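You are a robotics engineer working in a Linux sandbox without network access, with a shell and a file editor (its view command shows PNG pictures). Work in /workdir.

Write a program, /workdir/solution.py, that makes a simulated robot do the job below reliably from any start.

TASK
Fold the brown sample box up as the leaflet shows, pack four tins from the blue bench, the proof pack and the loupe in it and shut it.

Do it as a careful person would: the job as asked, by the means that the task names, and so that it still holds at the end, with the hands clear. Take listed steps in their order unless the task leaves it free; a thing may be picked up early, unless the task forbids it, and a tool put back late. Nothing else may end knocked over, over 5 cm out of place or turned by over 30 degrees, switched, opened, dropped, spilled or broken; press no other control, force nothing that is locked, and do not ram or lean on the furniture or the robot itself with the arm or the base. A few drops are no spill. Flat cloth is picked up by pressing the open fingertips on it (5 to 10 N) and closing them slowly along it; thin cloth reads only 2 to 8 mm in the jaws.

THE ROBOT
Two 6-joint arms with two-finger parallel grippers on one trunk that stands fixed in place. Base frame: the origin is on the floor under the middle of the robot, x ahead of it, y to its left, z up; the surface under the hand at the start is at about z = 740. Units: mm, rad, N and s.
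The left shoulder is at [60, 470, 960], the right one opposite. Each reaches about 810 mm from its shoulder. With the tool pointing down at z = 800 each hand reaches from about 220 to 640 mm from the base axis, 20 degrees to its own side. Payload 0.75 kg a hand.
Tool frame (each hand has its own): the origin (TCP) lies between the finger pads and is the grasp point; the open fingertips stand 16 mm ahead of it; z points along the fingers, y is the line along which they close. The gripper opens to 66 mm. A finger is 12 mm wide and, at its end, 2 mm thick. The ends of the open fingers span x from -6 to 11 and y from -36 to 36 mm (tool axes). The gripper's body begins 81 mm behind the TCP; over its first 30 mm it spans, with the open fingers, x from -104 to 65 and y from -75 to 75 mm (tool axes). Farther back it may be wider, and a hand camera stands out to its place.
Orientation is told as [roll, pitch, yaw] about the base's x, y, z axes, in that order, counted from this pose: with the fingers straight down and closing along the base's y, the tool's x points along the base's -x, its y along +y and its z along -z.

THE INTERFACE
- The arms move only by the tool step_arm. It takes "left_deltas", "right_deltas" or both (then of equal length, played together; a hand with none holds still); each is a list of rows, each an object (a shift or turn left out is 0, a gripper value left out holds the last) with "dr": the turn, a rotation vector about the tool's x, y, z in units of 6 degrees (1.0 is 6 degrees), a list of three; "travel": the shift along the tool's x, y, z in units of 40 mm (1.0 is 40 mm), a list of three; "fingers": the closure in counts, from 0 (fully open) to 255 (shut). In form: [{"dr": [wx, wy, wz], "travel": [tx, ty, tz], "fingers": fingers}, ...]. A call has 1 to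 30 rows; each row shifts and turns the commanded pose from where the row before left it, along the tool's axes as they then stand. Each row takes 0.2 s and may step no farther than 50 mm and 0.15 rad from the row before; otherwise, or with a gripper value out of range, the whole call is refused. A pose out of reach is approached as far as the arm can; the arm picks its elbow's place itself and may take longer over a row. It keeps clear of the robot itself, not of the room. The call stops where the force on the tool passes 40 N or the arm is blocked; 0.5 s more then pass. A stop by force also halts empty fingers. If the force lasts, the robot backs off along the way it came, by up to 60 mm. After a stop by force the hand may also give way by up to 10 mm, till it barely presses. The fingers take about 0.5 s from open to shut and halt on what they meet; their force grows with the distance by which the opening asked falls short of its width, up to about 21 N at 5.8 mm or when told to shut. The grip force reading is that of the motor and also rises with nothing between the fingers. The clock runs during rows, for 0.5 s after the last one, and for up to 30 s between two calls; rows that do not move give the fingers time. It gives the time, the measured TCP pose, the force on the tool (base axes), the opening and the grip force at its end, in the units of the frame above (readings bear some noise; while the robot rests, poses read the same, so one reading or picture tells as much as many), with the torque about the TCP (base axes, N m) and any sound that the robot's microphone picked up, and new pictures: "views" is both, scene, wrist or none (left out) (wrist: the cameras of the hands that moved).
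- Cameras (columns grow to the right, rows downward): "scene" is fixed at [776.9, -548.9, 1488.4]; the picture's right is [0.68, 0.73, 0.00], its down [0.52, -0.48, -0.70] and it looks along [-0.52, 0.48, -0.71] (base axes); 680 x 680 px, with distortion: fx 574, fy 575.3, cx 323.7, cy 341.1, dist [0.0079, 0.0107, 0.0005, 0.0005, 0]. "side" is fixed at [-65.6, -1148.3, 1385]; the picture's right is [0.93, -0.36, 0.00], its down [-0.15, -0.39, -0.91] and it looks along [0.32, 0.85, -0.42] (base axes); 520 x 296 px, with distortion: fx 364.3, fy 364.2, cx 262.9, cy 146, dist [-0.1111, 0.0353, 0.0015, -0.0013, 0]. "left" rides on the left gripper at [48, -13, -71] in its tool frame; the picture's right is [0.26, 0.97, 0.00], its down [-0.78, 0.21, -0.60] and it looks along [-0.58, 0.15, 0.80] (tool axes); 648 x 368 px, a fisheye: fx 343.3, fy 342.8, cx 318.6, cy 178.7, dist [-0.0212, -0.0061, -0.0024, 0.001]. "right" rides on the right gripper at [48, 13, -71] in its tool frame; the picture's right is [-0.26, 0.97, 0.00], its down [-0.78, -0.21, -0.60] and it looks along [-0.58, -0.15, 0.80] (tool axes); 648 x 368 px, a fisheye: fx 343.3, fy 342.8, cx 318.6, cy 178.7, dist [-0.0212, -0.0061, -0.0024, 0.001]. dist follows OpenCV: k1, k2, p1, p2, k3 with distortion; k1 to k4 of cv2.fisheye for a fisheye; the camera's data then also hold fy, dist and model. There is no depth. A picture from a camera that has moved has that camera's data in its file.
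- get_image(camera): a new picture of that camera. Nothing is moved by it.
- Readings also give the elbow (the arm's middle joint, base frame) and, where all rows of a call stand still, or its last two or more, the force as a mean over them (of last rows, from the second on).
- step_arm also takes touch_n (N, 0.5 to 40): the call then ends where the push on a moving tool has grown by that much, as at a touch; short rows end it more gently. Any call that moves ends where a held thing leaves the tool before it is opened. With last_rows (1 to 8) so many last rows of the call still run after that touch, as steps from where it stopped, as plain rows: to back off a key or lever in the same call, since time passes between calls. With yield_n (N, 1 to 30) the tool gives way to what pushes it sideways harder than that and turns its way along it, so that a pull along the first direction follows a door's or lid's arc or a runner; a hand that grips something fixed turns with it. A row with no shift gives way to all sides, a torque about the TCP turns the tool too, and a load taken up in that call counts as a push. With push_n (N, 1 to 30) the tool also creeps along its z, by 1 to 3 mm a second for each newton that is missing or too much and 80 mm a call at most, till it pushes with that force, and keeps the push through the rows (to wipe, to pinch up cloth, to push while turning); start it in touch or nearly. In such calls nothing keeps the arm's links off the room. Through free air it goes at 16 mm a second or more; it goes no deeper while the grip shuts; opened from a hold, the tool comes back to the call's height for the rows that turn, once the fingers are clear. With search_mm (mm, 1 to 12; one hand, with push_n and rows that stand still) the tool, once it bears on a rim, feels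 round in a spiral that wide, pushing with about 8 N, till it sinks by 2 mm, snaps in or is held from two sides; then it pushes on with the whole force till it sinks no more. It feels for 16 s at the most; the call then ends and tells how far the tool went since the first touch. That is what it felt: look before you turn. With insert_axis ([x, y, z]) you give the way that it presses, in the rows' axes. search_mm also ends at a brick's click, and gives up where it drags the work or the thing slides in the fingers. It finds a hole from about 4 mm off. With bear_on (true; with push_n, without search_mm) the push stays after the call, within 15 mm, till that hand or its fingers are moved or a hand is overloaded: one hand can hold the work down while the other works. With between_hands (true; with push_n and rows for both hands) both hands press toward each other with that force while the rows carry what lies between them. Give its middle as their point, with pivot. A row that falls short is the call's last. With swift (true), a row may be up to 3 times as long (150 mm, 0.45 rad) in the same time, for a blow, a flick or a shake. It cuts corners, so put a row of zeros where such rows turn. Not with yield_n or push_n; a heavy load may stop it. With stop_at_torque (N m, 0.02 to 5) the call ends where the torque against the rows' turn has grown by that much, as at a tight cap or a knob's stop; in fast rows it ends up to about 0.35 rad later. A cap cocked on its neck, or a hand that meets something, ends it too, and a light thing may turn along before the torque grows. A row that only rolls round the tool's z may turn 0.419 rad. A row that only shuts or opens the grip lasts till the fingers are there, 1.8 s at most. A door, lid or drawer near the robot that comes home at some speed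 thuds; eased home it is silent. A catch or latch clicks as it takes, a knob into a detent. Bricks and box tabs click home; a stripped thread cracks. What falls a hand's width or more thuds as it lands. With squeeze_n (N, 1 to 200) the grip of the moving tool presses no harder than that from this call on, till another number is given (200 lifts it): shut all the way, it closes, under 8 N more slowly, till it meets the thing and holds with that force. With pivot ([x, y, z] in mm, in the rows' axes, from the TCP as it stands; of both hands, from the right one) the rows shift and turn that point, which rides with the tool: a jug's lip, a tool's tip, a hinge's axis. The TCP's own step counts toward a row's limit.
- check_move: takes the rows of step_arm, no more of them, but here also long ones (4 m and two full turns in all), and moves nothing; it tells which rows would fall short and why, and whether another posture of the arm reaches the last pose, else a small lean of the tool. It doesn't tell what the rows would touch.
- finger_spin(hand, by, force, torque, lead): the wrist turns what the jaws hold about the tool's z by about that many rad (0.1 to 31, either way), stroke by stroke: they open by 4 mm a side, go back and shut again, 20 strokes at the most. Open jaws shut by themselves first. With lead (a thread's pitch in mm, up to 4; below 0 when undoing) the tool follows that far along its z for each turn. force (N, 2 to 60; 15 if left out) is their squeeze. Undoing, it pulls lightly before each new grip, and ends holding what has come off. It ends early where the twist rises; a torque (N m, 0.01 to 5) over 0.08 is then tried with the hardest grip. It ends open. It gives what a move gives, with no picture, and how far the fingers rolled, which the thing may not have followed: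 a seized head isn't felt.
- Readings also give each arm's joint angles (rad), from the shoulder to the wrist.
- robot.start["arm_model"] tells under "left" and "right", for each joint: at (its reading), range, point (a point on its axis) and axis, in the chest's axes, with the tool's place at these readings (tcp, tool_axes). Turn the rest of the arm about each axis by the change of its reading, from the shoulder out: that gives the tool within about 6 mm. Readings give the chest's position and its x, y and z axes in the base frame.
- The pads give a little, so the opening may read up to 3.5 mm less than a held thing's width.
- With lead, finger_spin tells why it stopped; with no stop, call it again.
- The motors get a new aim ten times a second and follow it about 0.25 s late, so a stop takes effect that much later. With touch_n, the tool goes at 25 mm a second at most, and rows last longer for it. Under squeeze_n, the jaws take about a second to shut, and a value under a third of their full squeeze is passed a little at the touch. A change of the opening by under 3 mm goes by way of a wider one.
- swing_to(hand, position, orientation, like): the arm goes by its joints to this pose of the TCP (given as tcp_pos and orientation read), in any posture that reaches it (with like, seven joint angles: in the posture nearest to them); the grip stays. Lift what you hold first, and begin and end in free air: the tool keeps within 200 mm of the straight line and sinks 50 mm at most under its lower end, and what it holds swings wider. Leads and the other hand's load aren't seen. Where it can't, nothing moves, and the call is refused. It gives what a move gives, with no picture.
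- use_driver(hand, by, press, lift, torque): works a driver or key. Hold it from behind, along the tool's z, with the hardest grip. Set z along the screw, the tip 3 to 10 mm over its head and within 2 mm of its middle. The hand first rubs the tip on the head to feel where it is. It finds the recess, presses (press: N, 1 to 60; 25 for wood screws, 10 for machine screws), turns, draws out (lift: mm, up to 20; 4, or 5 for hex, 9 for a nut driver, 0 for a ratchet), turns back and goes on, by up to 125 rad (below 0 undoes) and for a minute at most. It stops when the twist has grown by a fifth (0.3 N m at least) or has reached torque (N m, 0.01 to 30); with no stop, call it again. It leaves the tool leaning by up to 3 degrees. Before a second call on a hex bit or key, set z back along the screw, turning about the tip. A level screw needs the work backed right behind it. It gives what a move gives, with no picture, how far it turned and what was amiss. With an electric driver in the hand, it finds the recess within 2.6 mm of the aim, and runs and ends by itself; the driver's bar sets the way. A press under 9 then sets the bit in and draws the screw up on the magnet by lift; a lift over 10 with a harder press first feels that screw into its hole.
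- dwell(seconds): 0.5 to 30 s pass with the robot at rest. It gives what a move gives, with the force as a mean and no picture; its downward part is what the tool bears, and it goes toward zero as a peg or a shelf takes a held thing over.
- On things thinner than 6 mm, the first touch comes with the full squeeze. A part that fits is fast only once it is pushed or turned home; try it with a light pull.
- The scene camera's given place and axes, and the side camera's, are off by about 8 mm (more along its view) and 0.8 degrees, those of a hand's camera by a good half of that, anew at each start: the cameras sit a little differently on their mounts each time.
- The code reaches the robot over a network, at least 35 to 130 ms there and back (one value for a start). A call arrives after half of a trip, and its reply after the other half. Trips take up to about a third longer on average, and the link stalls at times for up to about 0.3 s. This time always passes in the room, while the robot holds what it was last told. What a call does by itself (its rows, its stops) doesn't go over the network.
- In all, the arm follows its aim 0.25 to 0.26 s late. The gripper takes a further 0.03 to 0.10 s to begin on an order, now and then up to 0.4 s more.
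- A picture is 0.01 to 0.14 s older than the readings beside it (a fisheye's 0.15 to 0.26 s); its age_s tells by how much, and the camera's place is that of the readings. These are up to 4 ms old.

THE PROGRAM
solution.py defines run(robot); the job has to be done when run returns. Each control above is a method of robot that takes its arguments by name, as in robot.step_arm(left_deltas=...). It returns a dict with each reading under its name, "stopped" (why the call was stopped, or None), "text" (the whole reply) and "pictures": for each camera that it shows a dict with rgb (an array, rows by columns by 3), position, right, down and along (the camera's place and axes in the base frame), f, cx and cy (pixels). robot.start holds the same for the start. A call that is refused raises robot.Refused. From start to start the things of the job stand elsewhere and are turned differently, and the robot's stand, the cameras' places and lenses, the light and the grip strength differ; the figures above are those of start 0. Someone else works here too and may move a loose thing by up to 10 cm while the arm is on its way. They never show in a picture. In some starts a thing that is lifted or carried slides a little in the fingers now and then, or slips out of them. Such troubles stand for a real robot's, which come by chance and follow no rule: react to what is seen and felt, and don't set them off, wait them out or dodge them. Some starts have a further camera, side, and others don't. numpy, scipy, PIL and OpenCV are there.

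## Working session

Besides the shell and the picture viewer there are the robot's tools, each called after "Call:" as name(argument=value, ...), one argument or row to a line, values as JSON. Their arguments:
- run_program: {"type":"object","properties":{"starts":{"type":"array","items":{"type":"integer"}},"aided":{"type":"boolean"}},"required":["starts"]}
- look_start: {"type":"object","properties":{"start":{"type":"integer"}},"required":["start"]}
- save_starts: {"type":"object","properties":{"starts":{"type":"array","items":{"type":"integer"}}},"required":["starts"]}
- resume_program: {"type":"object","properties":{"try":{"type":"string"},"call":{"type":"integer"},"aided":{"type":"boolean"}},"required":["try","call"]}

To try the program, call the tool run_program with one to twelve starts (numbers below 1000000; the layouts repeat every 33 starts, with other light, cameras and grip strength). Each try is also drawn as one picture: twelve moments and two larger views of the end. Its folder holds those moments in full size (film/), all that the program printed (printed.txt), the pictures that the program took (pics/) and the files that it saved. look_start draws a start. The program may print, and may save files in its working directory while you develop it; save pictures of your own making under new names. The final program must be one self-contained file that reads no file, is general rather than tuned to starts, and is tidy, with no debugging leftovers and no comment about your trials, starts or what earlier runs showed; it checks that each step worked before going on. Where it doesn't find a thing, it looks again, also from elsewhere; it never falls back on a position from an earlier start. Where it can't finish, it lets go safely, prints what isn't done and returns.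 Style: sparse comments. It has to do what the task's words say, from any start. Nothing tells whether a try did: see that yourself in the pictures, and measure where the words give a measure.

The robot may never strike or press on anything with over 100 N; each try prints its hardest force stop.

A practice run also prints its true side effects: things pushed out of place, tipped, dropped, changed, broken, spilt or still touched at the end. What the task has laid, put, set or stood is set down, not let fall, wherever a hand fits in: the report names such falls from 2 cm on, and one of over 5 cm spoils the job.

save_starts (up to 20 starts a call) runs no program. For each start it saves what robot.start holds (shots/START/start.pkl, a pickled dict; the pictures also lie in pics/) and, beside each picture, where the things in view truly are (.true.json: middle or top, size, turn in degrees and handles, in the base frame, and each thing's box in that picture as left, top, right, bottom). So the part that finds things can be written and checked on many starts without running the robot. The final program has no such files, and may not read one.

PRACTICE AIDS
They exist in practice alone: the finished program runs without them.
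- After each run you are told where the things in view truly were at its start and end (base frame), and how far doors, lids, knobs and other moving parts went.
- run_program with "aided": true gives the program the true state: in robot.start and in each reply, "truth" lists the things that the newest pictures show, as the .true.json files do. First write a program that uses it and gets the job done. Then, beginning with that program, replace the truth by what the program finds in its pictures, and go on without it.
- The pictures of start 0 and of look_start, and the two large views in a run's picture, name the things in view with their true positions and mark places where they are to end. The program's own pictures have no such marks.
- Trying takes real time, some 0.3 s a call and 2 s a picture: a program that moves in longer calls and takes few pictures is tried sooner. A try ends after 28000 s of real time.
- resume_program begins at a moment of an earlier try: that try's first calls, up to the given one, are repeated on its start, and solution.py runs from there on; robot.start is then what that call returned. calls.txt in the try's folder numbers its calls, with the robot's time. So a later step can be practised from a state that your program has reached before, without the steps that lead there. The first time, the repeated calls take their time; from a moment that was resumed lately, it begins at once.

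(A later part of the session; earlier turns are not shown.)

```bash
cd /workdir && cat src/job.py
```

```text
# Camera stations: x, distance to the hand's own side, height, then heading, tilt and lean in degrees.
LOOKOUT = (360, 290, 235, -105, 10, 0)
PEEK = (290, 30, 190, 0, -15, 0)
OVER_BLANK = [(330, 200, 290, 0, -20, 0), (330, 60, 190, -10, -5, 10), (290, 70, 100, 10, 0, 0),
              (380, 40, 140, -20, -10, 25), (380, 110, 110, -45, -10, 0), (400, 100, 150, -90, -10, 0),
              (440, 140, 110, -130, 0, 0), (400, 220, 120, -90, 15, 0), (400, 260, 130, -60, -15, -15)]
OVER_THINGS = [(420, 330, 260, 0, -12, 0), (300, 380, 280, 0, -25, 0)]
ELSEWHERE = [(330, 200, 290, 0, -20, 0), (430, 220, 270, -10, -5, 0), (400, 470, 260, -25, -10, 0),
             (330, 380, 250, -90, -25, 0)]
WHOLE_BENCH = (190, 780, -580, 620)

WORK_X, WORK_Y = 368.0, (-10.0, 4.0)
WALL_TOP = np.array([0, -EAR, 48.2])
SLOTS = np.array([(u, v) for u in (-56, 0, 56) for v in (-25, 29)])
SIDES = {-1: 'near', 1: 'far'}
TRIES = 5


def station(hand, spot):
    x, y, z, heading, tilt, lean = spot
    s = -SIGN[hand]
    return np.array([x, s * y, BENCH + z]), pointing(rot(Z * np.radians(s * heading)) @ X, tilt, Y * s, lean)


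def raised(degrees, flat=Y, up=Z):
    return flat * np.cos(np.radians(degrees)) + up * np.sin(np.radians(degrees))


def backed(pose, distance):
    return pose[0] - pose[1][:, 2] * distance, pose[1]


def lifted(pose, distance):
    return pose[0] + Z * distance, pose[1]


def on_lid(back, lid, along, u=0.0):
    return np.array([u, END, CARD / 2]) + WALL * raised(back) + along * raised(back + lid)


class Worker:
    """What is known of the bench, and the moves that all steps share. Points are given in the box's frame."""

    def __init__(self, robot):
        self.rig = Rig(robot)
        self.arms = self.rig.arms
        self.cameras, self.box, self.bench, self.work = {}, None, None, None
        self.things, self.packed, self.holds = [], [], {}

    def at(self, point, R, tip=TIP):
        R = self.box.frame[1] @ R
        return self.box.point(point) - R @ tip, R

    def guide(self, hand, R, tip=TIP):
        def go(*points, push=None, **options):
            if push is not None:
                self.arms[hand].want = self.box.frame[1] @ (np.zeros(3) + push)
            self.rig.move(hand, *[self.at(point, R, tip) for point in points], **options)
        return go

    def jaw_pose(self, u, v, z, lean, opening, side=1):
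        return self.at([u, v, z], pointing(X, 0, Y, lean), TIP + Y * side * opening / 2)

    def jaws(self, hand, keys, u=0.0, side=1, step=5.0, hold=0):
        """Lead the fingertip on one side through keys of (v, z, lean, opening)."""
        path, openings = [self.arms[hand].goal], [self.arms[hand].asked]
        for key in keys:
            leg = line(path[-1], self.jaw_pose(u, *key, side), step, 0.08)
            path += leg
            openings += list(np.linspace(openings[-1], key[3], len(leg) + 1)[1:])
        self.rig.follow({hand: path[1:]}, openings[1:], hold)

    def clamp(self, hand, thinnest, thickest, what):
        self.rig.move(hand, opening=0, hold=3)
        if self.arms[hand].opening > thickest:
            self.rig.move(hand, hold=2)
        require(thinnest <= self.arms[hand].opening <= thickest, f'{what} is not in the jaws')

    def pin(self, hand, point, force=17, opening=OPEN):
        if self.holds.get(hand) == (*point, opening):
            return
        self.let_go(hand)
        point, R, tip = np.array(point), pointing(Y * SIGN[hand], 48), TIP + X * 5.5
        self.rig.fly({hand: self.at([*point[:2], 80], R, tip)}, opening=opening)
        go = self.guide(hand, R, tip)
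        go(point + Z * 8, step=12)
        self.rig.settle(hand)
        go(point, step=4)
        self.rig.press(**{hand: -Z * force})
        self.holds[hand] = (*point, opening)

    def grab_wall(self):
        if self.holds.get('right') == 'wall':
            return
        self.let_go('right')
        self.rig.fly({'right': self.at([0, -EAR, 80], pointing(X))}, opening=40)
        self.rig.move('right', self.at([0, -EAR, 15], pointing(X)), step=12)
        self.rig.settle('right')
        self.clamp('right', 5, 13, 'the front wall')
        self.holds['right'] = 'wall'

    def let_go(self, hand):
        hold = self.holds.pop(hand, None)
        if hold:
            self.rig.press(**{hand: 0})
            if hold == 'wall':
                self.rig.move(hand, opening=40, hold=2)
            pose = self.arms[hand].goal
            self.rig.move(hand, lifted(pose, BENCH + 100 - pose[0][2]))

    def retreat(self):
        """Draw both hands out of whatever they are in, the way the fingers point."""
        self.holds = {}
        for hand, arm in self.arms.items():
            arm.rest()
        for hand, arm in self.arms.items():
            self.rig.move(hand, opening=min(OPEN, arm.opening + 14), hold=2)
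            if arm.goal[0][2] < BENCH + 200:
                home = unit((shoulder(hand) - arm.goal[0]) * [1, 1, 0])
                p, R = backed(arm.goal, 60)
                up = max(0, BENCH + 200 - p[2])
                self.rig.move(hand, (p + home * 5, R), (p + home * (5 + up / 5) + Z * up, R), step=15)
            self.rig.fly({hand: station(hand, LOOKOUT)}, opening=OPEN)
            self.rig.anchor(hand)

    def view(self, name):
        return View(self.cameras[name], self.rig.reply['pictures'][name], self.arms.get(name))

    def look(self, hands, spot, scene=True):
        for hand in hands:
            self.let_go(hand)
        self.rig.fly({hand: station(hand, spot) for hand in hands}, opening=OPEN, hold=2,
                     views='both' if scene else 'wrist')
        return [self.view(name) for name in [*hands] + ['scene'] * scene]

    def locate(self, hands=HANDS, creases=None, spot=LOOKOUT):
        """Find the box anew, with the angles of the creases named as (likely, lowest, highest)."""
        box, views, before = self.box, self.look(hands, spot), self.box.place.value.copy()
        fits = []
        for anywhere in (False, True):
            box.lay(before)
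            for name, angles in (creases or {}).items():
                box.expect(name, angles[0], 6)
            if anywhere:
                search(box, views, before[2] + np.radians(np.arange(-45, 46, 3)))
                search(box, views, box.place.value[2] + np.radians(np.arange(-6, 7, 3)))
            match(box, views, (20, 12))
            for name, angles in (creases or {}).items():
                seek(box, views, name, *angles)
            match(box, views, (12, 6, 3))
            fits.append((misfit(box, views) + 0.02 * anywhere, box.place, copy.deepcopy(box.folds)))
            if fits[0][0] < 0.08:
                break
        error, box.place, box.folds = min(fits, key=lambda fit: fit[0])
        if error > 0.3:
            box.lay(before)
            require(spot != ELSEWHERE[0], 'the box is not in sight')
            return self.locate(HANDS, creases, ELSEWHERE[0])
        return views

    def survey(self):
        """Find the flat blank, learn from it how cameras and arms are off, and map the bench."""
        self.cameras = {hand: Camera(arm.joints) for hand, arm in self.arms.items()} | {'scene': Camera()}
        views = self.look(HANDS, OVER_THINGS[1])
        first = views[-1]
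        for hand in HANDS:
            for spot in OVER_BLANK + OVER_THINGS[:1]:
                views += self.look([hand], spot, scene=False)
        views += self.look(HANDS, LOOKOUT)
        require(not has_moved(first, views[-1]), 'the blank was moved meanwhile')
        self.box = calibrate(views)
        for arm in self.arms.values():
            arm.rest()
        require(misfit(self.box, views) < 0.15, 'the flat blank is not in sight')
        self.things = self.loose(views)
        if self.missing(self.things):
            views += self.scan()
        self.bench = Bench(views, self.box, self.things)
        middle = self.box.point([0, 70, 0])[1] - 70
        self.work = np.array([WORK_X, np.clip(middle, *WORK_Y), 0.0])

    def missing(self, things=()):
        have = [thing.kind for thing in [*things, *self.packed]]
        return [kind for kind, count in WANTED.items() for _ in range(count - have.count(kind))]

    def inside(self, points):
        centre, turn = self.box.frame
        return (np.abs((points[..., :2] - centre[:2]) @ turn[:2, :2]) < [SIDE - 8, END - 8]).all(-1)

    def loose(self, views):
        things = []
        for thing in find_things(views, WHOLE_BENCH):
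            on_bench = self.bench is None or self.bench.inland[cells(thing.xy)] > 0
            if on_bench and thing.kind in self.missing(things) and not self.inside(thing.xy):
                things.append(thing)
        return things

    def scan(self):
        views = []
        for spots in (OVER_THINGS + ELSEWHERE[:1], ELSEWHERE[1:]):
            for spot in spots:
                views += self.look(HANDS, spot, scene=spot == spots[1])
            self.things = self.loose(views)
            if not self.missing(self.things):
                break
        return views


class Carrier(Worker):
    def room(self, without):
        return Room(self.bench, self.box, [thing for thing in self.things + self.packed if thing is not without])

    def hand_for(self, thing):
        return 'left' if thing.xy[1] > 0 else 'right'

    def grips(self, thing, room):
        """Tool axes that could take the thing up, the best first."""
        hand, options = self.hand_for(thing), []
        radial = np.arctan2(*(thing.xy - shoulder(hand)[:2])[::-1])
        headings = radial + np.radians(np.arange(-100, 101, 10))
        for heading in (thing.yaw, thing.yaw + np.pi) if thing.kind == 'proof pack' else headings:
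            for tilt in (0, 12, 24, 34, -12, -24):
                R = pointing(rot(Z * heading) @ X, tilt)
                if all(reachable(hand, holding(thing.xy, lift, R)) for lift in (0, 60)):
                    gap = room.around(np.r_[thing.xy, BENCH] + bulk(R, OPEN))
                    options.append((min(gap, 16) - 0.12 * abs(tilt) - abs(wrap(heading - radial / 2)), R))
        require(options, f'the {thing.kind} is out of reach')
        return [R for _, R in sorted(options, key=lambda option: -option[0])]

    def aloft(self, hand, pose):
        p, R = backed(pose, 170)
        home = unit((shoulder(hand) - p) * [1, 1, 0])
        return next(((p + home * d, R) for d in range(0, 90, 15) if reachable(hand, (p + home * d, R))), (p, R))

    def pick(self, thing, R):
        hand = self.hand_for(thing)
        self.rig.fly({hand: self.aloft(hand, holding(thing.xy, 0, R))}, opening=OPEN)
        self.rig.move(hand, backed(holding(thing.xy, 0, R), 65), hold=2, views='wrist')
        (x, y), view = thing.xy, self.view(hand)
        found = [other for other in find_things([view], (x - 70, x + 70, y - 70, y + 70))
                 if other.kind == thing.kind and np.linalg.norm(other.xy - thing.xy) < 12]
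        if found:
            R = rot(Z * wrap(2 * (found[0].yaw - thing.yaw)) / 2) @ R
            thing.xy, thing.yaw = found[0].xy, found[0].yaw
        else:
            top = view.project(grid(x - 20, x + 20, y - 20, y + 20, 2, BENCH + THING_HEIGHT))
            require(sample(view.bare_bench(), top).mean() < 0.6, f'the {thing.kind} is gone from its place')
        pose = holding(thing.xy, 0, R)
        self.rig.move(hand, backed(pose, 26))
        self.rig.settle(hand)
        self.rig.move(hand, pose, step=9)
        require(self.arms[hand].pose[0][2] < pose[0][2] + 7, f'a finger came down on the {thing.kind}')
        self.clamp(hand, WIDTH[thing.kind] - 5, WIDTH[thing.kind] + 2, f'the {thing.kind}')
        return R

    def bring(self, thing, R, route, end):
        """Carry the thing along a route and set it down at a pose, or back where it was if that fails."""
        hand = self.hand_for(thing)
        arm, width = self.arms[hand], WIDTH[thing.kind]

        def set_down(pose):
            self.rig.move(hand, lifted(pose, 12), step=12, carrying=True)
            self.rig.settle(hand)
            self.rig.move(hand, pose, step=5, hold=1, carrying=True)
            require(arm.opening > width - 8, f'the {thing.kind} slipped out')
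            require(arm.pose[0][2] < pose[0][2] + 9, f'the {thing.kind} came down on something')
            self.rig.move(hand, opening=width + 7, hold=3)
            self.rig.move(hand, lifted(pose, 24), lifted(pose, 55), step=12)
            self.rig.move(hand, self.aloft(hand, pose))

        poses = [holding(xy, lift, R) for xy, lift in [(thing.xy, route[0][1])] + route[1:]]
        try:
            self.rig.move(hand, poses[0], step=12, carrying=True)
            self.rig.move(hand, *poses[1:], lifted(end, poses[-1][0][2] - end[0][2]), carrying=True)
            set_down(end)
        except Trouble:
            self.rig.wait(0.5)
            if arm.asked == 0 and arm.opening > width - 8:
                arm.rest()
                nearest = np.argmin([np.linalg.norm((pose[0] - arm.goal[0])[:2]) for pose in poses])
                self.rig.move(hand, lifted(arm.goal, poses[nearest][0][2] - arm.goal[0][2]), *poses[nearest::-1])
                set_down(holding(thing.xy, 0, R))
            raise

    def clear(self, zone):
        """Put the things that lie in a zone of the map aside."""
        away = distance_to(zone)
        for thing in sorted(self.things, key=lambda thing: -away[cells(thing.xy)]):
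            if not (zone & thing.covers(MAP)).any():
                continue
            hand, room, radius = self.hand_for(thing), self.room(thing), RADIUS[thing.kind]
            free = (away > radius + 6) & (self.bench.inland > radius + 8)
            for gap, R in itertools.product((24, 8), self.grips(thing, room)[:12:3]):
                ends = room.fits(bulk(R, OPEN), 8, (free & (room.gaps[0] > radius + gap))[cells(NODES)])
                route = room.route(hand, thing, R, ends)
                if route:
                    break
            require(route, f'there is no room to put the {thing.kind} aside')
            R = self.pick(thing, R)
            self.bring(thing, R, route, holding(route[-1][0], -0.8, R))
            thing.xy = route[-1][0]

    def berth(self, thing, R, room, over):
        """The pose at which the thing and the opened fingers have the most room in the box."""
        hand, options = self.hand_for(thing), []
        spots = grid(-60, 61, -37, 42, 4, 0).reshape(-1, 3)
        liking = (-0.2 * np.linalg.norm(spots[:, None, :2] - SLOTS, axis=-1).min(1)
                  - 3 * (spots[:, 1] * SIGN[hand] > 0) + (np.abs(spots[:, 0]) < 20))
        spots = self.box.point(spots)
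        square = self.box.place.value[2] - np.arctan2(R[1, 1], R[0, 1])
        for turn in wrap(square + np.radians(np.arange(0, 360, 90 if thing.kind == 'proof pack' else 15))):
            turned = rot(Z * turn) @ R
            gaps = room.around(spots[:, None] + Z * CARD + bulk(turned, WIDTH[thing.kind] + 7, thing))
            scores = np.minimum(gaps, 8) - 6 * (gaps < 1) + liking - 0.6 * abs(turn)
< truncated lines 317-440 >
...push=-0.8 * push * out)
        return go, arc

    def raise_side(self, s):
        name, out = SIDES[s] + ' side', s * X
        if self.box[name] < 76:
            self.drag(self.work if s > 0 else self.near_place())
            self.pin('left', (0, 62, CARD), 19)
            go, arc = self.pry([s * SIDE, -30], out, 44.3, pointing(Y, 25, out, 10), 5, 2)
            go(arc(80), arc(100), step=6, push=-3.5 * out)
            go(arc(120), arc(146), step=6, push=-2.5 * (out + Z), hold=1)
            go(push=-4.4 * out - 10 * Z, hold=4)
            self.rig.wait(12)
            go(arc(110), arc(80), arc(70) + Z * 45, step=10, push=0)
            for ear in (' front ear', ' back ear'):
                self.box.expect(SIDES[s] + ear, -8, 8)
            self.locate(['right'], {name: (85, 0, 100)})
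            require(self.box[name] >= 76, 'it does not stand')

    def fold_ear(self, su, sv):
        name = SIDES[su] + (' back ear' if sv > 0 else ' front ear')
        hand, top, seconds, enough = ('left', 155, 8, 65) if sv > 0 else ('right', 110, 0, 38)
        if self.box[name] >= enough:
            return
        if sv > 0:
            self.drag(self.work, 1.5)
            self.pin('right', (0, -72, CARD))
        else:
            self.pin('left', (0, 68, CARD), opening=40)

        def pose(degrees, up=0):
            ear = raised(degrees, sv * Y, -su * X)
            tilt = np.interp(degrees, [90, 150], [15 * (su > 0), -8]) * (sv > 0)
            R = axes_of(-raised(tilt, Z, ear), np.cross(ear, Z) * su)
            return self.at([su * SIDE, sv * EAR, 27 + up] + ear * 42, R)

        first, rest = max(self.box[name], 14), 0.56 * top
        self.rig.fly({hand: pose(first, 50)}, opening=OPEN)
        self.rig.move(hand, pose(first), step=15)
        self.clamp(hand, 1, 5, 'the ear')
        self.rig.move(hand, *map(pose, np.linspace(first, top, 10)[1:]), hold=1)
        self.rig.wait(seconds)
        held = self.arms[hand].opening >= 1
        self.rig.move(hand, *map(pose, np.linspace(top, rest, 5)[1:]))
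        self.rig.move(hand, opening=25, hold=1)
        self.rig.move(hand, pose(rest, 50))
        self.locate([hand], {name: (rest if held else 0, -16, 96)})
        require(self.box[name] >= enough, 'it does not stay in')

    def front_creases(self, front, top, inner):
        return {'front': (front, 0, 96), 'top': (top, 0, 96), 'inner': (inner, 0, 96)}

    def raise_front(self):
        """Stand the front wall up, and break the crease at its top between the fingers."""
        if self.box['top'] > 25:
            return
        self.pin('left', (0, 68, CARD), opening=40)
        go, arc = self.pry([-10, -END], -Y, 93.3, pointing(X, 0, -Y, 10), 4, 1)
        go(arc(75), arc(88), step=6, push=1.5 * Y, hold=1)
        self.jaws('right', [(-85, 60, -5, 40), (-85, 42, 0, 10)], side=-1, hold=1)

        def under_crease(degrees, lean):
            _, v, z = [0, -END, CARD / 2] + 40 * raised(degrees, -Y) + CARD / 2 * raised(degrees + 90, -Y)
            return v, z, lean, 10

        self.arms['right'].want = -2 * (Y + Z)
        self.jaws('right', [under_crease(70, 10), under_crease(45, 20), under_crease(15, 30)])
        self.rig.wait(5)
        self.arms['right'].want = np.zeros(3)
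        self.jaws('right', [under_crease(45, 10)])
        self.jaws('right', [(-95, 70, 5, 30), (-95, 105, 0, 30)], step=10)
        self.locate(['right'], self.front_creases(35, 49, 0))
        require(self.box['front'] > 15 and self.box['top'] > 25, 'it does not stand')

    def roll_inner_wall(self):
        arm = self.arms['right']
        self.pin('left', (0, 68, CARD), opening=40)
        self.rig.heard = ''
        self.rig.fly({'right': self.jaw_pose(0, -125, 105, -15, OPEN)}, opening=OPEN)
        self.jaws('right', [(-125, 70, -15, OPEN)], step=12)
        self.jaws('right', [(-85, 79, -15, OPEN), (-53, 72, -15, OPEN), (-43, 60, -15, OPEN), (-40, 46, -15, OPEN)])
        for key in ((-41, 36, -8, 43), (-46, 26, -4, 38), (-53, 16, 0, 31), (-56, 7, 0, 27), (-72, 7, 0, 11)):
            self.jaws('right', [key])
        for _ in range(3):
            self.rig.move('right', opening=0, hold=3)
            pinched = arm.opening < 11
            self.rig.move('right', opening=40 if pinched else 24, hold=3)
            if pinched:
                break
        self.jaws('right', [(-50, 90, 0, OPEN)], step=15)
        if pinched:
            self.rig.fly({'right': self.at(WALL_TOP + Z * 25, pointing(Y))}, opening=0)
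            go = self.guide('right', pointing(Y))
            go(WALL_TOP + [0, 1, 8], step=8)
            self.rig.settle('right')
            go(WALL_TOP + [0, 1, 1], step=4)
            for force in (6, 12, 20):
                go(push=-force * Z, hold=4)
            self.rig.press(right=0)
            go(WALL_TOP + Z * 45)
        self.locate(['right'], self.front_creases(90, 90, 90))
        require(pinched and self.box['front'] > 80, 'its tabs are not in their slots')

    def raise_back(self):
        """Tip the box towards its front, which lifts the lid's edge off the bench, and get a finger under it."""
        if self.box['back'] > 30:
            return
        self.let_go('left')
        self.rig.fly({'left': self.jaw_pose(0, 335, 110, 45, OPEN)}, opening=OPEN)
        self.haul()
        self.grab_wall()
        self.rig.press(right=-3 * Z)

        def tip_box(degrees):
            turn = rot(X * np.radians(degrees))
            self.rig.move('right', self.at([0, -83, 0] + turn @ [0, 4.8, 15], turn @ pointing(X)), step=3, hold=2)

        def swing(*keys, radius=205, step=12):
            self.jaws('left', [(*on_lid(angle, 0, radius - WALL)[1:], lean, min(OPEN, 36 + lean))
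                               for angle, lean in keys], step=step)

        self.jaws('left', [(335, 30, 45, OPEN)], step=20)
        tip_box(15)
        self.jaws('left', [(295, 20, 45, OPEN)], step=8)
        tip_box(0)
        self.rig.press(right=-15 * Z)
        swing((15, 45), (30, 45), (45, 40), (60, 30), (80, 15), (100, 5))
        self.rig.wait(8)
        swing((75, 15), (55, 35), (42, 35), step=25)
        swing((44, 35), radius=270, step=25)
        self.box.expect('lid', 0, 3)
        self.box.expect('flap', 0, 5)
        self.locate(['left'], {'back': (43, 0, 96)})
        require(self.box['back'] > 30, 'it does not stand')

    def crease(self, name, pose, top, enough, away):
        """Take a panel of the raised lid in the left jaws, bend it well past square and let it spring back."""
        first, rest = max(self.box[name], 0), 0.57 * top
        self.rig.fly({'left': backed(pose(first), away)}, opening=OPEN)
        self.rig.move('left', pose(first), step=15)
        self.clamp('left', 1, 5, 'it')
        self.rig.move('left', *map(pose, np.linspace(first, top, 10)[1:]), hold=1)
        self.rig.wait(6)
        held = self.arms['left'].opening >= 1
        self.rig.move('left', *map(pose, np.linspace(top, rest, 5)[1:]))
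        self.rig.move('left', opening=35, hold=2)
        self.rig.move('left', backed(pose(rest), away))
        self.locate(['left'], {'back': (self.box['back'], 0, 96), name: (rest if held else 0, 0, 96)})
        require(self.box[name] > enough, 'it does not stay in')

    def fold_wing(self, s):
        name, back, lid = SIDES[s] + ' wing', self.box['back'], self.box['lid']

        def pose(degrees):
            wing = partial(raised, flat=s * X, up=raised(back + lid + 90))
            fingers = -raised(np.interp(degrees, [50, 135], [0, 28]), raised(back + lid), wing(degrees))
            return self.at(on_lid(back, lid, 104, s * WING) + 21 * wing(degrees), axes_of(fingers, -wing(degrees + 90)))

        if self.box[name] <= 55:
            self.grab_wall()
            self.rig.press(right=-15 * Z)
            self.crease(name, pose, 138, 55, 110)

    def fold_flap(self):
        start = self.box['back'] + 0.77 * self.box['lid']

        def pose(degrees):
            back = np.interp(degrees, [0, 130], [start, 15])
            point = on_lid(back, 0, LID) + 8 * raised(back + degrees)
            return self.at(point, pointing(X, 0, Y, 90 - back - degrees))

        if self.box['flap'] <= 58:
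            self.pin('right', WALL_TOP + X * 10, 12)
            self.crease('flap', pose, 130, 58, 70)
        self.locate(['right'])
        self.haul()

    def corner(self, slope, lean, u, along, swing, dip, finger, lift=0.0):
        """One fingertip on the lid; the other lies 'swing' degrees round from its front and 'dip' degrees under it."""
        normal = raised(slope - 90)
        other = raised(-dip, raised(swing, raised(slope), X), normal)
        R = axes_of(other * (raised(lean) @ other) - raised(lean), -other * finger)
        point = on_lid(90, slope - 90, along, u) + (CARD / 2 + lift + 6 * abs(R[:, 0] @ normal)) * normal
        return self.at(point, R, TIP + Y * finger * OPEN / 2)

    def shut(self):
        def far_wing(slope, inset, along=95, swing=90, dip=20, lift=0):
            return self.corner(slope, np.interp(slope, [131, 153], [41, 50]), 31.5 - inset, along, swing, dip, 1, lift)

        def near_wing(slope, inset, lift=2):
            return self.corner(slope, np.interp(slope, [131, 152], [85, 100]), inset - 31.5, 105, -90, 20, -1, lift)

        def flap(slope, inset, lift=0, dip=18):
            return self.corner(slope, slope - 80, -30, 92 - inset, 0, dip, -1, lift)

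        def behind(slope, along=125):
            back = min(slope, 90)
            return *(on_lid(back, slope - back, along) - CARD / 2 * raised(slope + 90))[1:], 45, OPEN

        rig, left, right = self.rig, *self.arms.values()
        self.locate(HANDS, {'back': (self.box['back'], 0, 96), 'lid': (self.box['lid'], 0, 96)})
        self.haul()
        slope = self.box['back'] + 0.75 * self.box['lid']
        if slope < 95:
            self.pin('right', WALL_TOP + X * 10, 12)
            rig.fly({'left': self.jaw_pose(-10, 300, 200, 20, OPEN)})
            self.jaws('left', [behind(slope - 5, 190)], u=-10, step=25)
            self.jaws('left', [behind(slope - 5), behind(slope + 15)], u=-10, step=14)
            self.jaws('left', [behind(angle) for angle in np.linspace(slope + 30, 131, 6)], u=38, step=12)
            rig.move('left', far_wing(131, -7, 125, 0, -8), far_wing(131, -7, 120, 45, -8),
                     far_wing(131, -12, 110, 90, -8), far_wing(131, -12))
            self.holds.pop('right')
            rig.press(right=0)
            rig.move('right', self.at([0, -120, 75], pointing(Y, 40)), self.at([-70, -120, 190], pointing(Y, 10)))
        else:
            rig.fly({'left': far_wing(131, -12, lift=70), 'right': self.at([-70, -120, 190], pointing(Y, 10))})
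            rig.move('left', far_wing(131, -12), step=10)
        rig.move('right', near_wing(131, -12, 50))
        rig.move('right', near_wing(131, -12), step=10)

        left.want, right.want = -3 * X, 3 * X
        rig.together((far_wing(131, 4), near_wing(131, 4)), hold=1)
        rig.together(*[(far_wing(angle, 4), near_wing(angle, 4)) for angle in (138, 146, 153)])
        require(left.pose[0][2] < left.goal[0][2] + 9, 'a wing is caught on a side wall')
        left.want, right.want = np.zeros(3), np.zeros(3)
        rig.together((far_wing(153, -10), near_wing(153, -10)))

        rig.move('right', near_wing(153, -10, 60), flap(151, -22, 60))
        rig.move('right', flap(151, -22, 20), step=10)
        rig.settle('right')
        rig.move('right', flap(155, -22), step=6)
        rig.move('left', far_wing(153, -10, lift=25), step=8)
        rig.move('left', backed(left.goal, 40))
        go = self.guide('left', pointing(Y, -40), TIP + X * 6)
        go([40, 90, 110], [0, 115, 70])
        go([-30, 100, 27], step=12)
        rig.settle('left')
        go([-30, 83, 27], step=4)

        left.want, right.want = -1.5 * Y, 1.5 * Y
        rig.move('right', flap(158, -18), flap(159, 2), step=5, hold=1)
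        rig.move('right', flap(166, 2), flap(171, 2), step=5)
        require(right.pose[0][2] < right.goal[0][2] + 9, 'the flap is caught on the front wall')
        left.want, right.want = np.zeros(3), np.zeros(3)
        rig.move('right', flap(172, -3, 0, -5), flap(180, -3, 0, -10), step=5)
        rig.press(right=-8 * Z)
        rig.wait(10)
        rig.press(right=0)
        rig.together((self.at([0, 130, 80], pointing(Y, -40)), lifted(right.goal, 90)), step=20)
        rig.wait(3)
        for name in ('far wing', 'near wing', 'flap', 'far back ear', 'near back ear'):
            self.box.expect(name, 90, 1)
        self.locate(HANDS, {'back': (90, 40, 96), 'lid': (90, 0, 96)})
        require(self.box['back'] + self.box['lid'] > 172, 'the lid springs up again')

    def steps(self):
        yield 'find the blank and the things', self.survey, ()
        yield 'make room round the blank', self.make_room, None
        for s, side in SIDES.items():
            yield f'raise the {side} side', partial(self.raise_side, s), [side + ' side']
        for (sv, end), (su, side) in itertools.product(((1, 'back'), (-1, 'front')), SIDES.items()):
            yield f'fold the {side} {end} ear in', partial(self.fold_ear, su, sv), [f'{side} {end} ear']
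        yield 'raise the front wall', self.raise_front, ['front', 'top']
        yield 'roll the inner wall over', self.roll_inner_wall, ['front', 'top', 'inner']
        yield 'raise the back wall', self.raise_back, ['back']
        for s in (1, -1):
            yield f'fold the {SIDES[s]} wing in', partial(self.fold_wing, s), ['back', SIDES[s] + ' wing']
        yield 'fold the flap in', self.fold_flap, ['back', 'flap']
        total = sum(WANTED.values())
        for count in range(1, total + 1):
            yield f'pack thing {count} of {total}', partial(self.pack, count), None
        yield 'shut the lid', self.shut, ['back', 'lid']

    def look_again(self, creases):
        """After a mishap: the box with the creases that were being worked, or else the loose things."""
        self.retreat()
        if self.bench:
            self.locate(HANDS, {name: (self.box[name], 0, 96) for name in creases or ()})
        if creases is None:
            if self.box['front'] > 80:
                self.count_packed('right')
            self.scan()

    def insist(self, what, step, creases):
        for attempt in range(TRIES):
            try:
                if attempt:
                    self.look_again(creases)
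                step()
                return True
            except Trouble as trouble:
                print(f'Could not {what}: {trouble}')
        return False


def run(robot):
    folder = Folder(robot)
    steps = list(folder.steps())
    while steps and folder.insist(*steps[0]):
        steps.pop(0)
    if steps:
        try:
            folder.retreat()
        except Trouble as trouble:
            print(f'Could not draw the hands back: {trouble}')
        print('Not done: ' + '; '.join(step[0] for step in steps))
    else:
        print('The box is folded, packed and shut.')
```

```bash
cd /workdir && sed -n 315,445p src/job.py
```

```text
            gaps = room.around(spots[:, None] + Z * CARD + bulk(turned, WIDTH[thing.kind] + 7, thing))
            scores = np.minimum(gaps, 8) - 6 * (gaps < 1) + liking - 0.6 * abs(turn)
            options += [(scores[i], holding(spots[i, :2], CARD - 0.8, turned)) for i in np.argsort(-scores)[:12]]
        for _, pose in sorted(options, key=lambda option: -option[0]):
            way = line(holding(over, OVER_WALL, R), lifted(pose, OVER_WALL))
            if all(reachable(hand, each) for each in way):
                return pose
        raise Trouble(f'there is no room in the box for the {thing.kind}')

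    def count_packed(self, hand):
        views = self.locate([hand], {'back': (self.box['back'], 0, 100)}, PEEK)
        x, y = self.box.place.value[:2]
        self.packed = []
        for thing in find_things(views, (x - 130, x + 130, y - 120, y + 120), floor=CARD):
            if self.inside(thing.xy) and thing.kind in self.missing():
                self.packed.append(thing)

    def pack(self, count):
        if len(self.packed) >= count:
            return
        wanted = [thing for thing in self.things if thing.kind in self.missing()]
        require(wanted, 'not found: ' + ', '.join(self.missing()))
        thing = min(wanted, key=lambda thing: (thing.kind != 'proof pack', self.hand_for(thing) == 'left',
                                               np.linalg.norm(thing.xy - self.work[:2])))
        hand, room = self.hand_for(thing), self.room(thing)
        other, = set(HANDS) - {hand}
        self.rig.fly({other: station(other, LOOKOUT)})
        ends = np.linalg.norm(NODES - self.box.point([0, -20 * SIGN[hand], 0]), axis=-1) < 22
        for R in self.grips(thing, room):
            route = reachable(hand, holding(NODES[ends].mean(0)[:2], OVER_WALL, R)) and room.route(
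                hand, thing, R, ends, OVER_WALL * self.inside(NODES))
            if route:
                break
        require(route, f'there is no way to the box for the {thing.kind}')
        planned = self.berth(thing, R, room, route[-1][0])
        self.bring(thing, self.pick(thing, R), route, planned)
        self.things.remove(thing)
        self.count_packed(hand)
        require(len(self.packed) >= count, f'the {thing.kind} is not seen in the box')


class Folder(Carrier):
    def near_place(self):
        """The near side needs bench under the finger and room between the hand and the robot's stand."""
        return np.r_[max(412, self.bench.edge + 168), self.work[1:]]

    def lies_at(self, place, slack=1.0):
        return (np.abs(self.box.place.value - place) < slack * np.array([5, 7, 0.04])).all()

    def make_room(self):
        near, zone = self.near_place(), np.zeros(MAP.shape[:2], bool)
        for place in [*np.linspace(self.box.place.value, near, 8), *np.linspace(near, self.work, 4)[1:]]:
            zone |= card_height(Box(place)) > 0
        for place, patch in ((near, (-165, -140, -55, -15)), (self.work, (140, 165, -55, -15)),
                             (self.work, (-28, 18, -200, -175)), (self.work, (-15, 15, 310, 335))):
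            zone[cells(Box(place).point(grid(*patch, 2, 0)))] = True
        self.clear(distance_to(zone) < 12)

    def drag_hold(self, hand, place):
        """Where on the blank a hand presses, and its tool axes, so that it reaches from here to the place."""
        spots = [(0, 150), (0, 200), (0, 250), (-60, 250)] if hand == 'left' else [
            (0, -60), (0, -105), (0, -155), (-60, -155)]
        for tilt, (u, v) in itertools.product((8, 20, 32, 42), spots + [(50, v) for _, v in spots]):
            ends = [box.point([u, v, CARD]) for box in (self.box, Box(place))]
            R = pointing((np.mean(ends, 0) - shoulder(hand)) * [1, 1, 0], tilt)
            if all(self.bench.inland[cells(end)] > 15 and reachable(hand, (end + shift - R @ TIP, R))
                   for end in ends for shift in (Z * 80, -R[:, 0] * 45)):
                return (u, v), R
        raise Trouble('the blank is out of reach')

    def drag(self, place, slack=1.0):
        for _ in range(3):
            if self.lies_at(place, slack):
                return
            for hand in HANDS:
                self.let_go(hand)
            holds = [self.drag_hold(hand, place) for hand in HANDS]

            def poses(at, height):
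                return [(Box(at).point([*spot, height]) - R @ (TIP + X * 5), R) for spot, R in holds]

            start = self.box.place.value.copy()
            self.rig.fly(dict(zip(HANDS, poses(start, 80))), opening=0)
            self.rig.together(poses(start, 11), step=14)
            self.rig.together(poses(start, CARD), step=4)
            ways = [b[0] - a[0] for a, b in zip(poses(start, 0), poses(place, 0))]
            self.rig.press(**{hand: 2.8 * way / (np.linalg.norm(way) + 2) - 7.5 * Z for hand, way in zip(HANDS, ways)})
            self.rig.together(*[poses(at, CARD) for at in np.linspace(start, place, 5)[1:]], hold=2)
            self.rig.press(left=0, right=0)
            self.rig.together(poses(place, 80), step=20)
            self.box.lay(place)
            self.locate()
        require(self.lies_at(place, 2 * slack), 'the blank does not slide to where it is to be folded')

    def haul(self):
        """Bring the erected box back within both hands' reach by its front wall."""
        if not self.lies_at(self.work, 2.2):
            self.grab_wall()
            self.box.lay(self.work)
            self.rig.move('right', self.at([0, -EAR, 15], pointing(X)), step=8, hold=2)
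            self.locate(['right'])

    def pry(self, crease, out, length, R, push, lift):
        """Catch a flat panel's edge on the inside of an open finger and swing it up to 60 degrees."""
        crease = np.r_[crease, CARD / 2]
        tip = TIP + X * 6 * (R[2, 0] < -0.1) + Y * OPEN / 2 * np.sign(R[:, 1] @ out)
        edge, go = crease * [1, 1, 0] + out * length, self.guide('right', R, tip)

        def arc(degrees, short=9):
            return crease + (length - short) * raised(degrees, out)

        self.rig.fly({'right': self.at(edge + out * 7 + Z * 80, R, tip)}, opening=OPEN)
        go(edge + out * 7 + Z * 12, step=12)
        self.rig.settle('right')
        go(edge + out * 7, step=4, push=-4 * Z, hold=1)
        # A first small lift leaves a gap under the edge, which the second stroke gets into.
        go(edge, step=3, push=-2 * Z - push * out, hold=1)
        go(push=-push * out, hold=1)
        go(edge + Z * 7, step=3, hold=1)
        go(edge + Z * 6 + out * 2, step=3, push=0, hold=1)
        go(edge + out * 2, step=3, push=-4 * Z, hold=1)
        go(edge - out, step=3, push=-3 * Z - push * out, hold=1)
        go(push=-Z - push * out, hold=1)
        go(push=Z - push * out, hold=1)
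        go(*[arc(degrees, 2) - Z for degrees in (10, 20, 30)], step=4, push=lift * Z - push * out)
        go(arc(45, 4), arc(60, 8), step=5, push=-0.8 * push * out)
        return go, arc

    def raise_side(self, s):
        name, out = SIDES[s] + ' side', s * X
        if self.box[name] < 76:
```

```bash
cd /workdir && cat src/bench.py src/things.py src/dev.py mk.py
```

```text
CELL, LEVEL = 2.0, 5.0
MAP = grid(100, 860, -640, 680, CELL, BENCH)
NODES = MAP[::4, ::4]
STAND_EDGE, STAND_HEIGHT = 185.0, 98.0
GRIP, GRIP_HEIGHT = np.array([2.5, 0.0, 11.0]), 11.0
OVER_WALL = 54
LIFTS = (12, 28, OVER_WALL, 85, 115, 150, 190)


def cells(points):
    col, row = np.moveaxis(np.rint((points[..., :2] - MAP[0, 0, :2]) / CELL).astype(int), -1, 0)
    return np.clip(row, 0, MAP.shape[0] - 1), np.clip(col, 0, MAP.shape[1] - 1)


def distance_to(mask):
    return np.minimum(cv2.distanceTransform(np.uint8(~mask), cv2.DIST_L2, 5), 250) * CELL


def card_height(box):
    points, height = box.shape()[0], np.zeros(MAP.shape[:2])
    for i in range(len(NAMES)):
        rim = points[RIM_PANEL == i]
        face = rim + (rim.mean(0) - rim) * np.linspace(0, 1, 70)[:, None, None]
        np.maximum.at(height, cells(face), face[..., 2] - BENCH + CARD / 2)
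    return ndimage.grey_closing(height, 4)


def hand_points(opening):
    """Points on the fingers, the gripper's body and its cameras, in the tool's axes."""
    points = [(2.5 - 0.06 * up + x * (6 + 0.32 * up), s * (opening / 2 + y * min(2 + 0.445 * up, 25)), 16 - up)
              for up in (0, 6, 12, 20, 30, 40, 52, 70) for x in (-1, 0, 1) for y in (0, 1) for s in (-1, 1)]
    points += [(x, y, z) for x in (-30, 28) for y in np.linspace(-75, 75, 7) for z in (-69, -111)]
    points += [(x, y, z) for x, z in ((40, -71), (65, -71), (65, -94), (-55, -89), (-110, -89), (-110, -134))
               for y in (-35, 0, 35)]
    return np.array(points)


def holding(xy, lift, R):
    return np.r_[xy, BENCH + GRIP_HEIGHT + lift] - R @ GRIP, R


def bulk(R, opening, thing=None):
    """Points of the hand and of the thing in it, from the middle of the thing's underside."""
    points = (hand_points(opening) - GRIP) @ R.T + Z * GRIP_HEIGHT
    if thing is None:
        return points
    ring = np.exp(2j * np.pi * np.arange(24) / 24) * RADIUS[thing.kind]
    length, jaws = unit(np.cross(Z, R[:, 1])), R[:, 1]
    rim = np.outer(np.clip(ring.real, -27.5, 27.5), length) + np.outer(np.clip(ring.imag, -21.5, 21.5), jaws)
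    return np.r_[points, rim]


class Bench:
    """Where the bench top is, and how high things stand on it that are no part of the job."""

    def __init__(self, views, box, things):
        votes, total = 0, 1e-9
        for view in views:
            pixels, weight = coverage(view, MAP)
            votes, total = votes + weight * sample(view.bare_bench(), pixels), total + weight
        bare = ndimage.binary_opening(votes / total > 0.3, iterations=4)
        ours = distance_to(card_height(box) > 0) < 14
        for thing in things:
            ours |= thing.covers(MAP, 24)
        patches = ndimage.label(bare | ours)[0]
        bare &= patches == np.bincount(patches[bare], minlength=2).argmax()
        require(bare.sum() > 8000, 'the blue bench is not in sight')
        self.edge = np.percentile(MAP[0, bare.argmax(1)[bare.sum(1) > 25], 0], 35) - CELL / 2
        hull = cv2.fillConvexPoly(np.zeros(bare.shape, np.uint8), cv2.convexHull(np.argwhere(bare)[:, ::-1]), 1)
        self.inland = distance_to((hull == 0) | (MAP[..., 0] < self.edge))
        taken = ndimage.binary_opening(~bare & ~ours & (self.inland > 10), iterations=5)
        beyond = (MAP[..., 0] > self.edge + 300) & (self.inland <= 10) & (self.inland > 10).any(1)[:, None]
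        self.height = np.where(taken | beyond, 22 + 2 * distance_to(~taken & ~beyond), 0)
        self.height[MAP[..., 0] <= STAND_EDGE] = STAND_HEIGHT


class Room:
    """The free room at each height over the bench, between all that stands on it."""

    def __init__(self, bench, box, things):
        height = np.maximum(bench.height, card_height(box))
        for thing in things:
            height = np.maximum(height, thing.covers(MAP) * (THING_HEIGHT + CARD))
        self.inland = bench.inland
        self.gaps = np.array([distance_to(height > max(z, 4.5)) for z in np.arange(0, 300, LEVEL)])

    def around(self, points):
        level = np.clip((points[..., 2] - BENCH - 2) // LEVEL, 0, len(self.gaps) - 1).astype(int)
        return self.gaps[(level, *cells(points))].min(-1)

    def fits(self, points, gap, among):
        fits = np.zeros_like(among)
        fits[among] = self.around(NODES[among][:, None] + points) >= gap
        return fits

    def route(self, hand, thing, R, ends, least=0):
        """A low way, as (xy, lift), for a held thing to the nearest of the nodes marked in 'ends'."""
        points = bulk(R, WIDTH[thing.kind], thing)
        wrists = NODES + Z * (GRIP_HEIGHT + OVER_WALL) - R @ (GRIP + Z * PALM)
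        usable = np.linalg.norm(wrists - shoulder(hand), axis=-1) < 600
        lift = np.full(usable.shape, LIFTS[-1])
        for height in LIFTS[:-1]:
            lift[self.fits(points + Z * height, 12, usable & (lift > height))] = height
        lift = np.maximum(lift, least)
        toll = 1 + (ndimage.maximum_filter(lift, 3) / 30) ** 3 + 400 * (self.inland[cells(NODES)] < 24) + 1e5 * ~usable
        index, links = np.arange(toll.size).reshape(toll.shape), []
        for a, b, length in ((index[1:], index[:-1], 1), (index[:, 1:], index[:, :-1], 1),
                             (index[1:, 1:], index[:-1, :-1], 1.42), (index[1:, :-1], index[:-1, 1:], 1.42)):
            links.append((length * (toll.flat[a.ravel()] + toll.flat[b.ravel()]), a.ravel(), b.ravel()))
        cost, a, b = map(np.concatenate, zip(*links))
        nodes = NODES.reshape(-1, 3)[:, :2]
        start = (np.linalg.norm(nodes - thing.xy, axis=1) + 1e3 * ~usable.ravel()).argmin()
        total, before = dijkstra(sparse.csr_matrix((cost, (a, b)), (toll.size,) * 2), False, start, True)
        way = [np.where(ends.ravel(), total, np.inf).argmin()]
        if not ends.any() or total[way[0]] > 1e5:
            return None
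        while way[0] != start:
            way.insert(0, before[way[0]])
        places = ndimage.uniform_filter1d(nodes[way], 3, 0, mode='nearest')
        lifts = ndimage.grey_closing(ndimage.maximum_filter1d(lift.flat[way], 5), 9)
        return [(thing.xy, lifts[0]), *zip(places[2:-1:2], lifts[2:-1:2]), (nodes[way[-1]], lifts[-1])]


THING_HEIGHT = 19.0
WIDTH = {'tin': 43.0, 'loupe': 40.0, 'proof pack': 40.0}
RADIUS = {'tin': 21.5, 'loupe': 20.0, 'proof pack': 34.0}
WANTED = {'tin': 4, 'loupe': 1, 'proof pack': 1}


class Thing:
    def __init__(self, kind, xy, yaw=0.0, score=1.0):
        self.kind, self.xy, self.yaw, self.score = kind, np.array(xy, float), yaw, score

    def covers(self, plane, margin=0.0):
        along, across = np.moveaxis(np.abs((plane[..., :2] - self.xy) @ rot(Z * self.yaw)[:2, :2]), -1, 0)
        if self.kind == 'proof pack':
            return (along < 27.5 + margin) & (across < 20 + margin)
        return np.hypot(along, across) < RADIUS[self.kind] + margin


def coverage(view, plane):
    """Where a view shows each spot of a level plane, and how well."""
    pixels, distance = view.project(plane), np.linalg.norm(plane - view.eye, axis=-1)
    seen = cv2.erode(sample(view.unhidden(), pixels), np.ones((5, 5))) > 0.99
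    return pixels, seen * ((view.eye[2] - BENCH) / distance) ** 4 * (300 / distance) ** 2


def overlay(views, plane):
    """The views laid on a level plane: mean colour and edge directions (angle doubled)."""
    colour, edges, total = 0, 0, 1e-9
    for view in views:
        pixels, weight = coverage(view, plane)
        rgb = sample(cv2.GaussianBlur(view.balanced, (0, 0), 140 / (view.eye[2] - BENCH)), pixels)
        weight = weight * (1.02 - cv2.blur(np.float32(sample(view.rgb, pixels).min(-1) > 235), (25, 25))) ** 2
        log = np.log(cv2.GaussianBlur(rgb, (0, 0), 0.6) + 25)
        slope = (cv2.Sobel(log, -1, 1, 0) + 1j * cv2.Sobel(log, -1, 0, 1)) / 8
        edges = edges + weight * np.sum(slope ** 2, -1) / (np.sum(np.abs(slope) ** 2, -1) + 0.035 ** 2)
        colour, total = colour + weight[..., None] * rgb, total + weight
    return colour / total[..., None], edges / total


def stencil(kind, yaw, cell):
    """The edges that the top of such a thing shows, as a filter for edge directions."""
    if kind == 'proof pack':
        t = np.linspace(-1, 1, 40)
        lines = [(s * 27.5 + 19j * t, 1, 1.0) for s in (-1, 1)] + [(26 * t + s * 20j, -1, 1.3) for s in (-1, 1)]
        lines += [(s * 17.7 + 17j * t, 1, 0.5) for s in (-1, 1)]
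    else:
        ring = np.exp(2j * np.pi * np.arange(120) / 120)
        lines = [(r * ring, ring ** 2, w) for r, w in zip((16, 21.3) if kind == 'tin' else (13.3, 18.6), (2, 1))]
    half, turn = int(38 / cell), np.exp(1j * yaw)
    y, x = np.mgrid[-half:half + 1, -half:half + 1]
    kernel = total = 0
    for points, direction, weight in lines:
        blots = weight * np.exp(-np.abs((x + 1j * y)[..., None] - points * turn / cell) ** 2 / 0.5)
        kernel, total = kernel + np.sum(blots * direction * turn ** 2, -1), total + blots.sum()
    return kernel / total


def find_things(views, bounds, cell=1.5, floor=0.0):
    plane = grid(*bounds, cell, BENCH + floor + THING_HEIGHT - 0.5)
    colour, edges = overlay(views, plane)
    red, green, blue = np.moveaxis(colour / (colour.mean(-1, keepdims=True) + 10), -1, 0)
    found = []
    for kind in WANTED:
        yaws = np.radians(np.arange(0, 180, 3)) if kind == 'proof pack' else np.zeros(1)
        kernels = [stencil(kind, yaw, cell) for yaw in yaws]
        scores = np.array([cv2.filter2D(np.float32(edges.real), -1, k.real) + cv2.filter2D(np.float32(edges.imag), -1, k.imag)
                           for k in kernels])
        best = scores.max(0)
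        for row, col in np.argwhere((best > 0.36) & (best == ndimage.maximum_filter(best, int(25 / cell)))):
            thing = Thing(kind, plane[row, col, :2], yaws[scores[:, row, col].argmax()], best[row, col])
            top = thing.covers(plane, -1)
            pink, grass = (np.minimum(red, blue) - green)[top], (green - np.maximum(red, blue))[top]
            if (np.percentile(grass, 75) > 0.04) == (kind == 'loupe') and (kind != 'proof pack' or np.percentile(pink, 98) > 0.02):
                found.append(thing)
    things = []
    for thing in sorted(found, key=lambda t: -t.score):
        if all(np.linalg.norm(thing.xy - other.xy) > 35 for other in things):
            things.append(thing)
    return things


import pickle,base64,zlib,traceback,sys,time
np.set_printoptions(suppress=True,linewidth=200)
LOG=[];CALL=[0]
def log(*a): LOG.append(' '.join(map(str,a)))
def f1(v): return '('+','.join('%.1f'%x for x in v)+')'
def f0(v): return '('+','.join('%.0f'%x for x in v)+')'
TN={'back wall':'back','lid':'lid','lid flap':'flap','inner wall':'inner','front wall':'front','wall top':'top','left lid wing':'nw','right lid wing':'fw','left side':'ns','right side':'fs','left back ear':'nbe','right back ear':'fbe','left front ear':'nfe','right front ear':'ffe'}
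def short(n): return n if ' ' not in n else ''.join(w[0] for w in n.split())
def truthline(reply):
    T=reply.get('truth') or []
    o=' '.join(sorted({'%s=%.0f'%(TN.get(t['name'][17:],t['name']),t['now']) for t in T if abs(t.get('now',0))>1.9}))
    b=['box %d %d %d y%d t%d'%(*t['centre'],t['yaw'],t['tilt']) for t in T if t['name']=='brown sample box'][:1]
    return ' '.join(b+[o])
def run(robot):
    mock=type(robot).__name__=='Mock'
    g=Folder(robot);states={};first=0
    if STATE:
        class U(pickle.Unpickler):
            def persistent_load(s,n): return globals()[n]
        first,CALL[0],d=U(__import__('io').BytesIO(zlib.decompress(base64.b64decode(STATE)))).load();vars(g).update(d);g.rig.arms=g.arms
        for a in g.arms.values(): a.read(robot.start)
    take=g.rig.take
    def take2(reply):
        take(reply);CALL[0]+=1
        fr=[f for f in traceback.extract_stack() if hasattr(Folder,f.name) and f.name not in('insist','__init__')]
        s='%d %.0fs %s'%(CALL[0],reply['time_s'],'>'.join('%s:%d'%(f.name,f.lineno-getattr(Folder,f.name).__code__.co_firstlineno) for f in fr[-2:]))
        for h,a in g.arms.items():
            key=(tuple(a.goal[0].round(1)),a.asked,tuple(a.want))
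            if g.box and getattr(a,'last',None)!=key:
                c,B=g.box.frame;t=lambda P:B.T@(P[0]+P[1]@TIP-c)
                s+=' %s%s e%s F%s w%.1f'%(h[0].upper(),f0(t(a.goal)),f1(t(a.pose)-t(a.goal)),f0(reply[h+'_ft_force']),a.opening)
            a.last=key
        if reply.get('heard'): s+=' HEARD '+str(reply['heard'])
        if reply['stopped']: s+=' STOP '+reply['stopped'][:70]
        for k in reply:
            if 'out of reach' in k: s+=' SHORT '+k+str(reply[k])[:200]
        log(s)
    g.rig.take=take2
    loc=g.locate
    def locate(*a,**k):
        V=loc(*a,**k)
        log('  LOC',f1(g.box.place.value*[1,1,57.3]),' '.join(sorted('%s=%.0f'%(short(n),g.box[n]) for n in NAMES if abs(g.box[n])>1.9)),'mis %.3f'%misfit(g.box,V),[len(v.misses) for v in V])
        log('  TRU',truthline(g.rig.reply))
        REC.append((CALL[0],a,k,dump(g.box),{n:({q:w for q,w in p.items() if q!='rgb'}) for n,p in g.rig.reply['pictures'].items()},{q:w for q,w in g.rig.reply.items() if q not in('pictures','text')}))
        return V
    def dump(o):
        class P(pickle.Pickler):
            def persistent_id(s,x): return x.__name__ if isinstance(x,type) and x.__name__ in('Box','Unknown','Arm','Camera','Bench','Thing') else None
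        b=__import__('io').BytesIO();P(b,2).dump(o);return zlib.compress(b.getvalue())
    REC=[]
    if mock: robot.attach(g,globals())
    else: g.locate=locate
    steps=list(g.steps())
    try:
        for i,st in list(enumerate(steps))[first:LAST]:
            states[i]=(CALL[0],dump((i,CALL[0],{k:v for k,v in vars(g).items() if k!='rig' and not callable(v)})))
            log('STEP',i,st[0],'call',CALL[0]);n=len(LOG)
            def step():
                try: st[1]()
                except Trouble as e: log('  TROUBLE',e);raise
            ok=g.insist(st[0],step,st[2])
            if i<2 or st[2] is None:
                log('  THINGS',' '.join(t.kind[0]+f0(t.xy)+'%.2f'%t.score for t in g.things),'PACKED',' '.join(t.kind[0]+f0(t.xy)+'%.2f'%t.score for t in g.packed))
            if i==0 and ok: log('  CAL',*[f1(np.degrees(a.joints.value)) for a in g.arms.values()],'edge',g.bench.edge,'box',f1(g.box.place.value*[1,1,57.3]),truthline(g.rig.reply))
            if not ok: print('FAILED',i,st[0]);break
        else: print('END OK %.0f s'%g.rig.reply['time_s'])
    except Exception as e:
        print('EXC',repr(e)[:200]);log(traceback.format_exc())
        if mock: raise
    if not mock:
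        open('log.txt','w').write('\n'.join(LOG)+'\n');pickle.dump(states,open('states.pkl','wb'));pickle.dump(REC,open('rec.pkl','wb'))
# mk.py final | mk.py [last=N] [tries=N] [run=047_start33 step=K]
import sys,pickle,base64
o=dict(a.split('=') for a in sys.argv[1:] if '=' in a)
s=''.join(open(f'src/{f}.py').read() for f in('kin','arms','sight','things','bench','job'))
if 'final' not in sys.argv:
    st=None
    if 'run' in o:
        call,b=pickle.load(open(f"runs/{o['run']}/states.pkl",'rb'))[int(o['step'])];st=base64.b64encode(b);print('resume at call',call)
    s+=open('src/dev.py').read()+f"STATE={st!r}\nLAST={o.get('last',99)}\n"+(f"TRIES={o['tries']}\n" if 'tries' in o else '')
    if 'add' in o: s+=open(o['add']).read()
open('solution.py','w').write(s)
```

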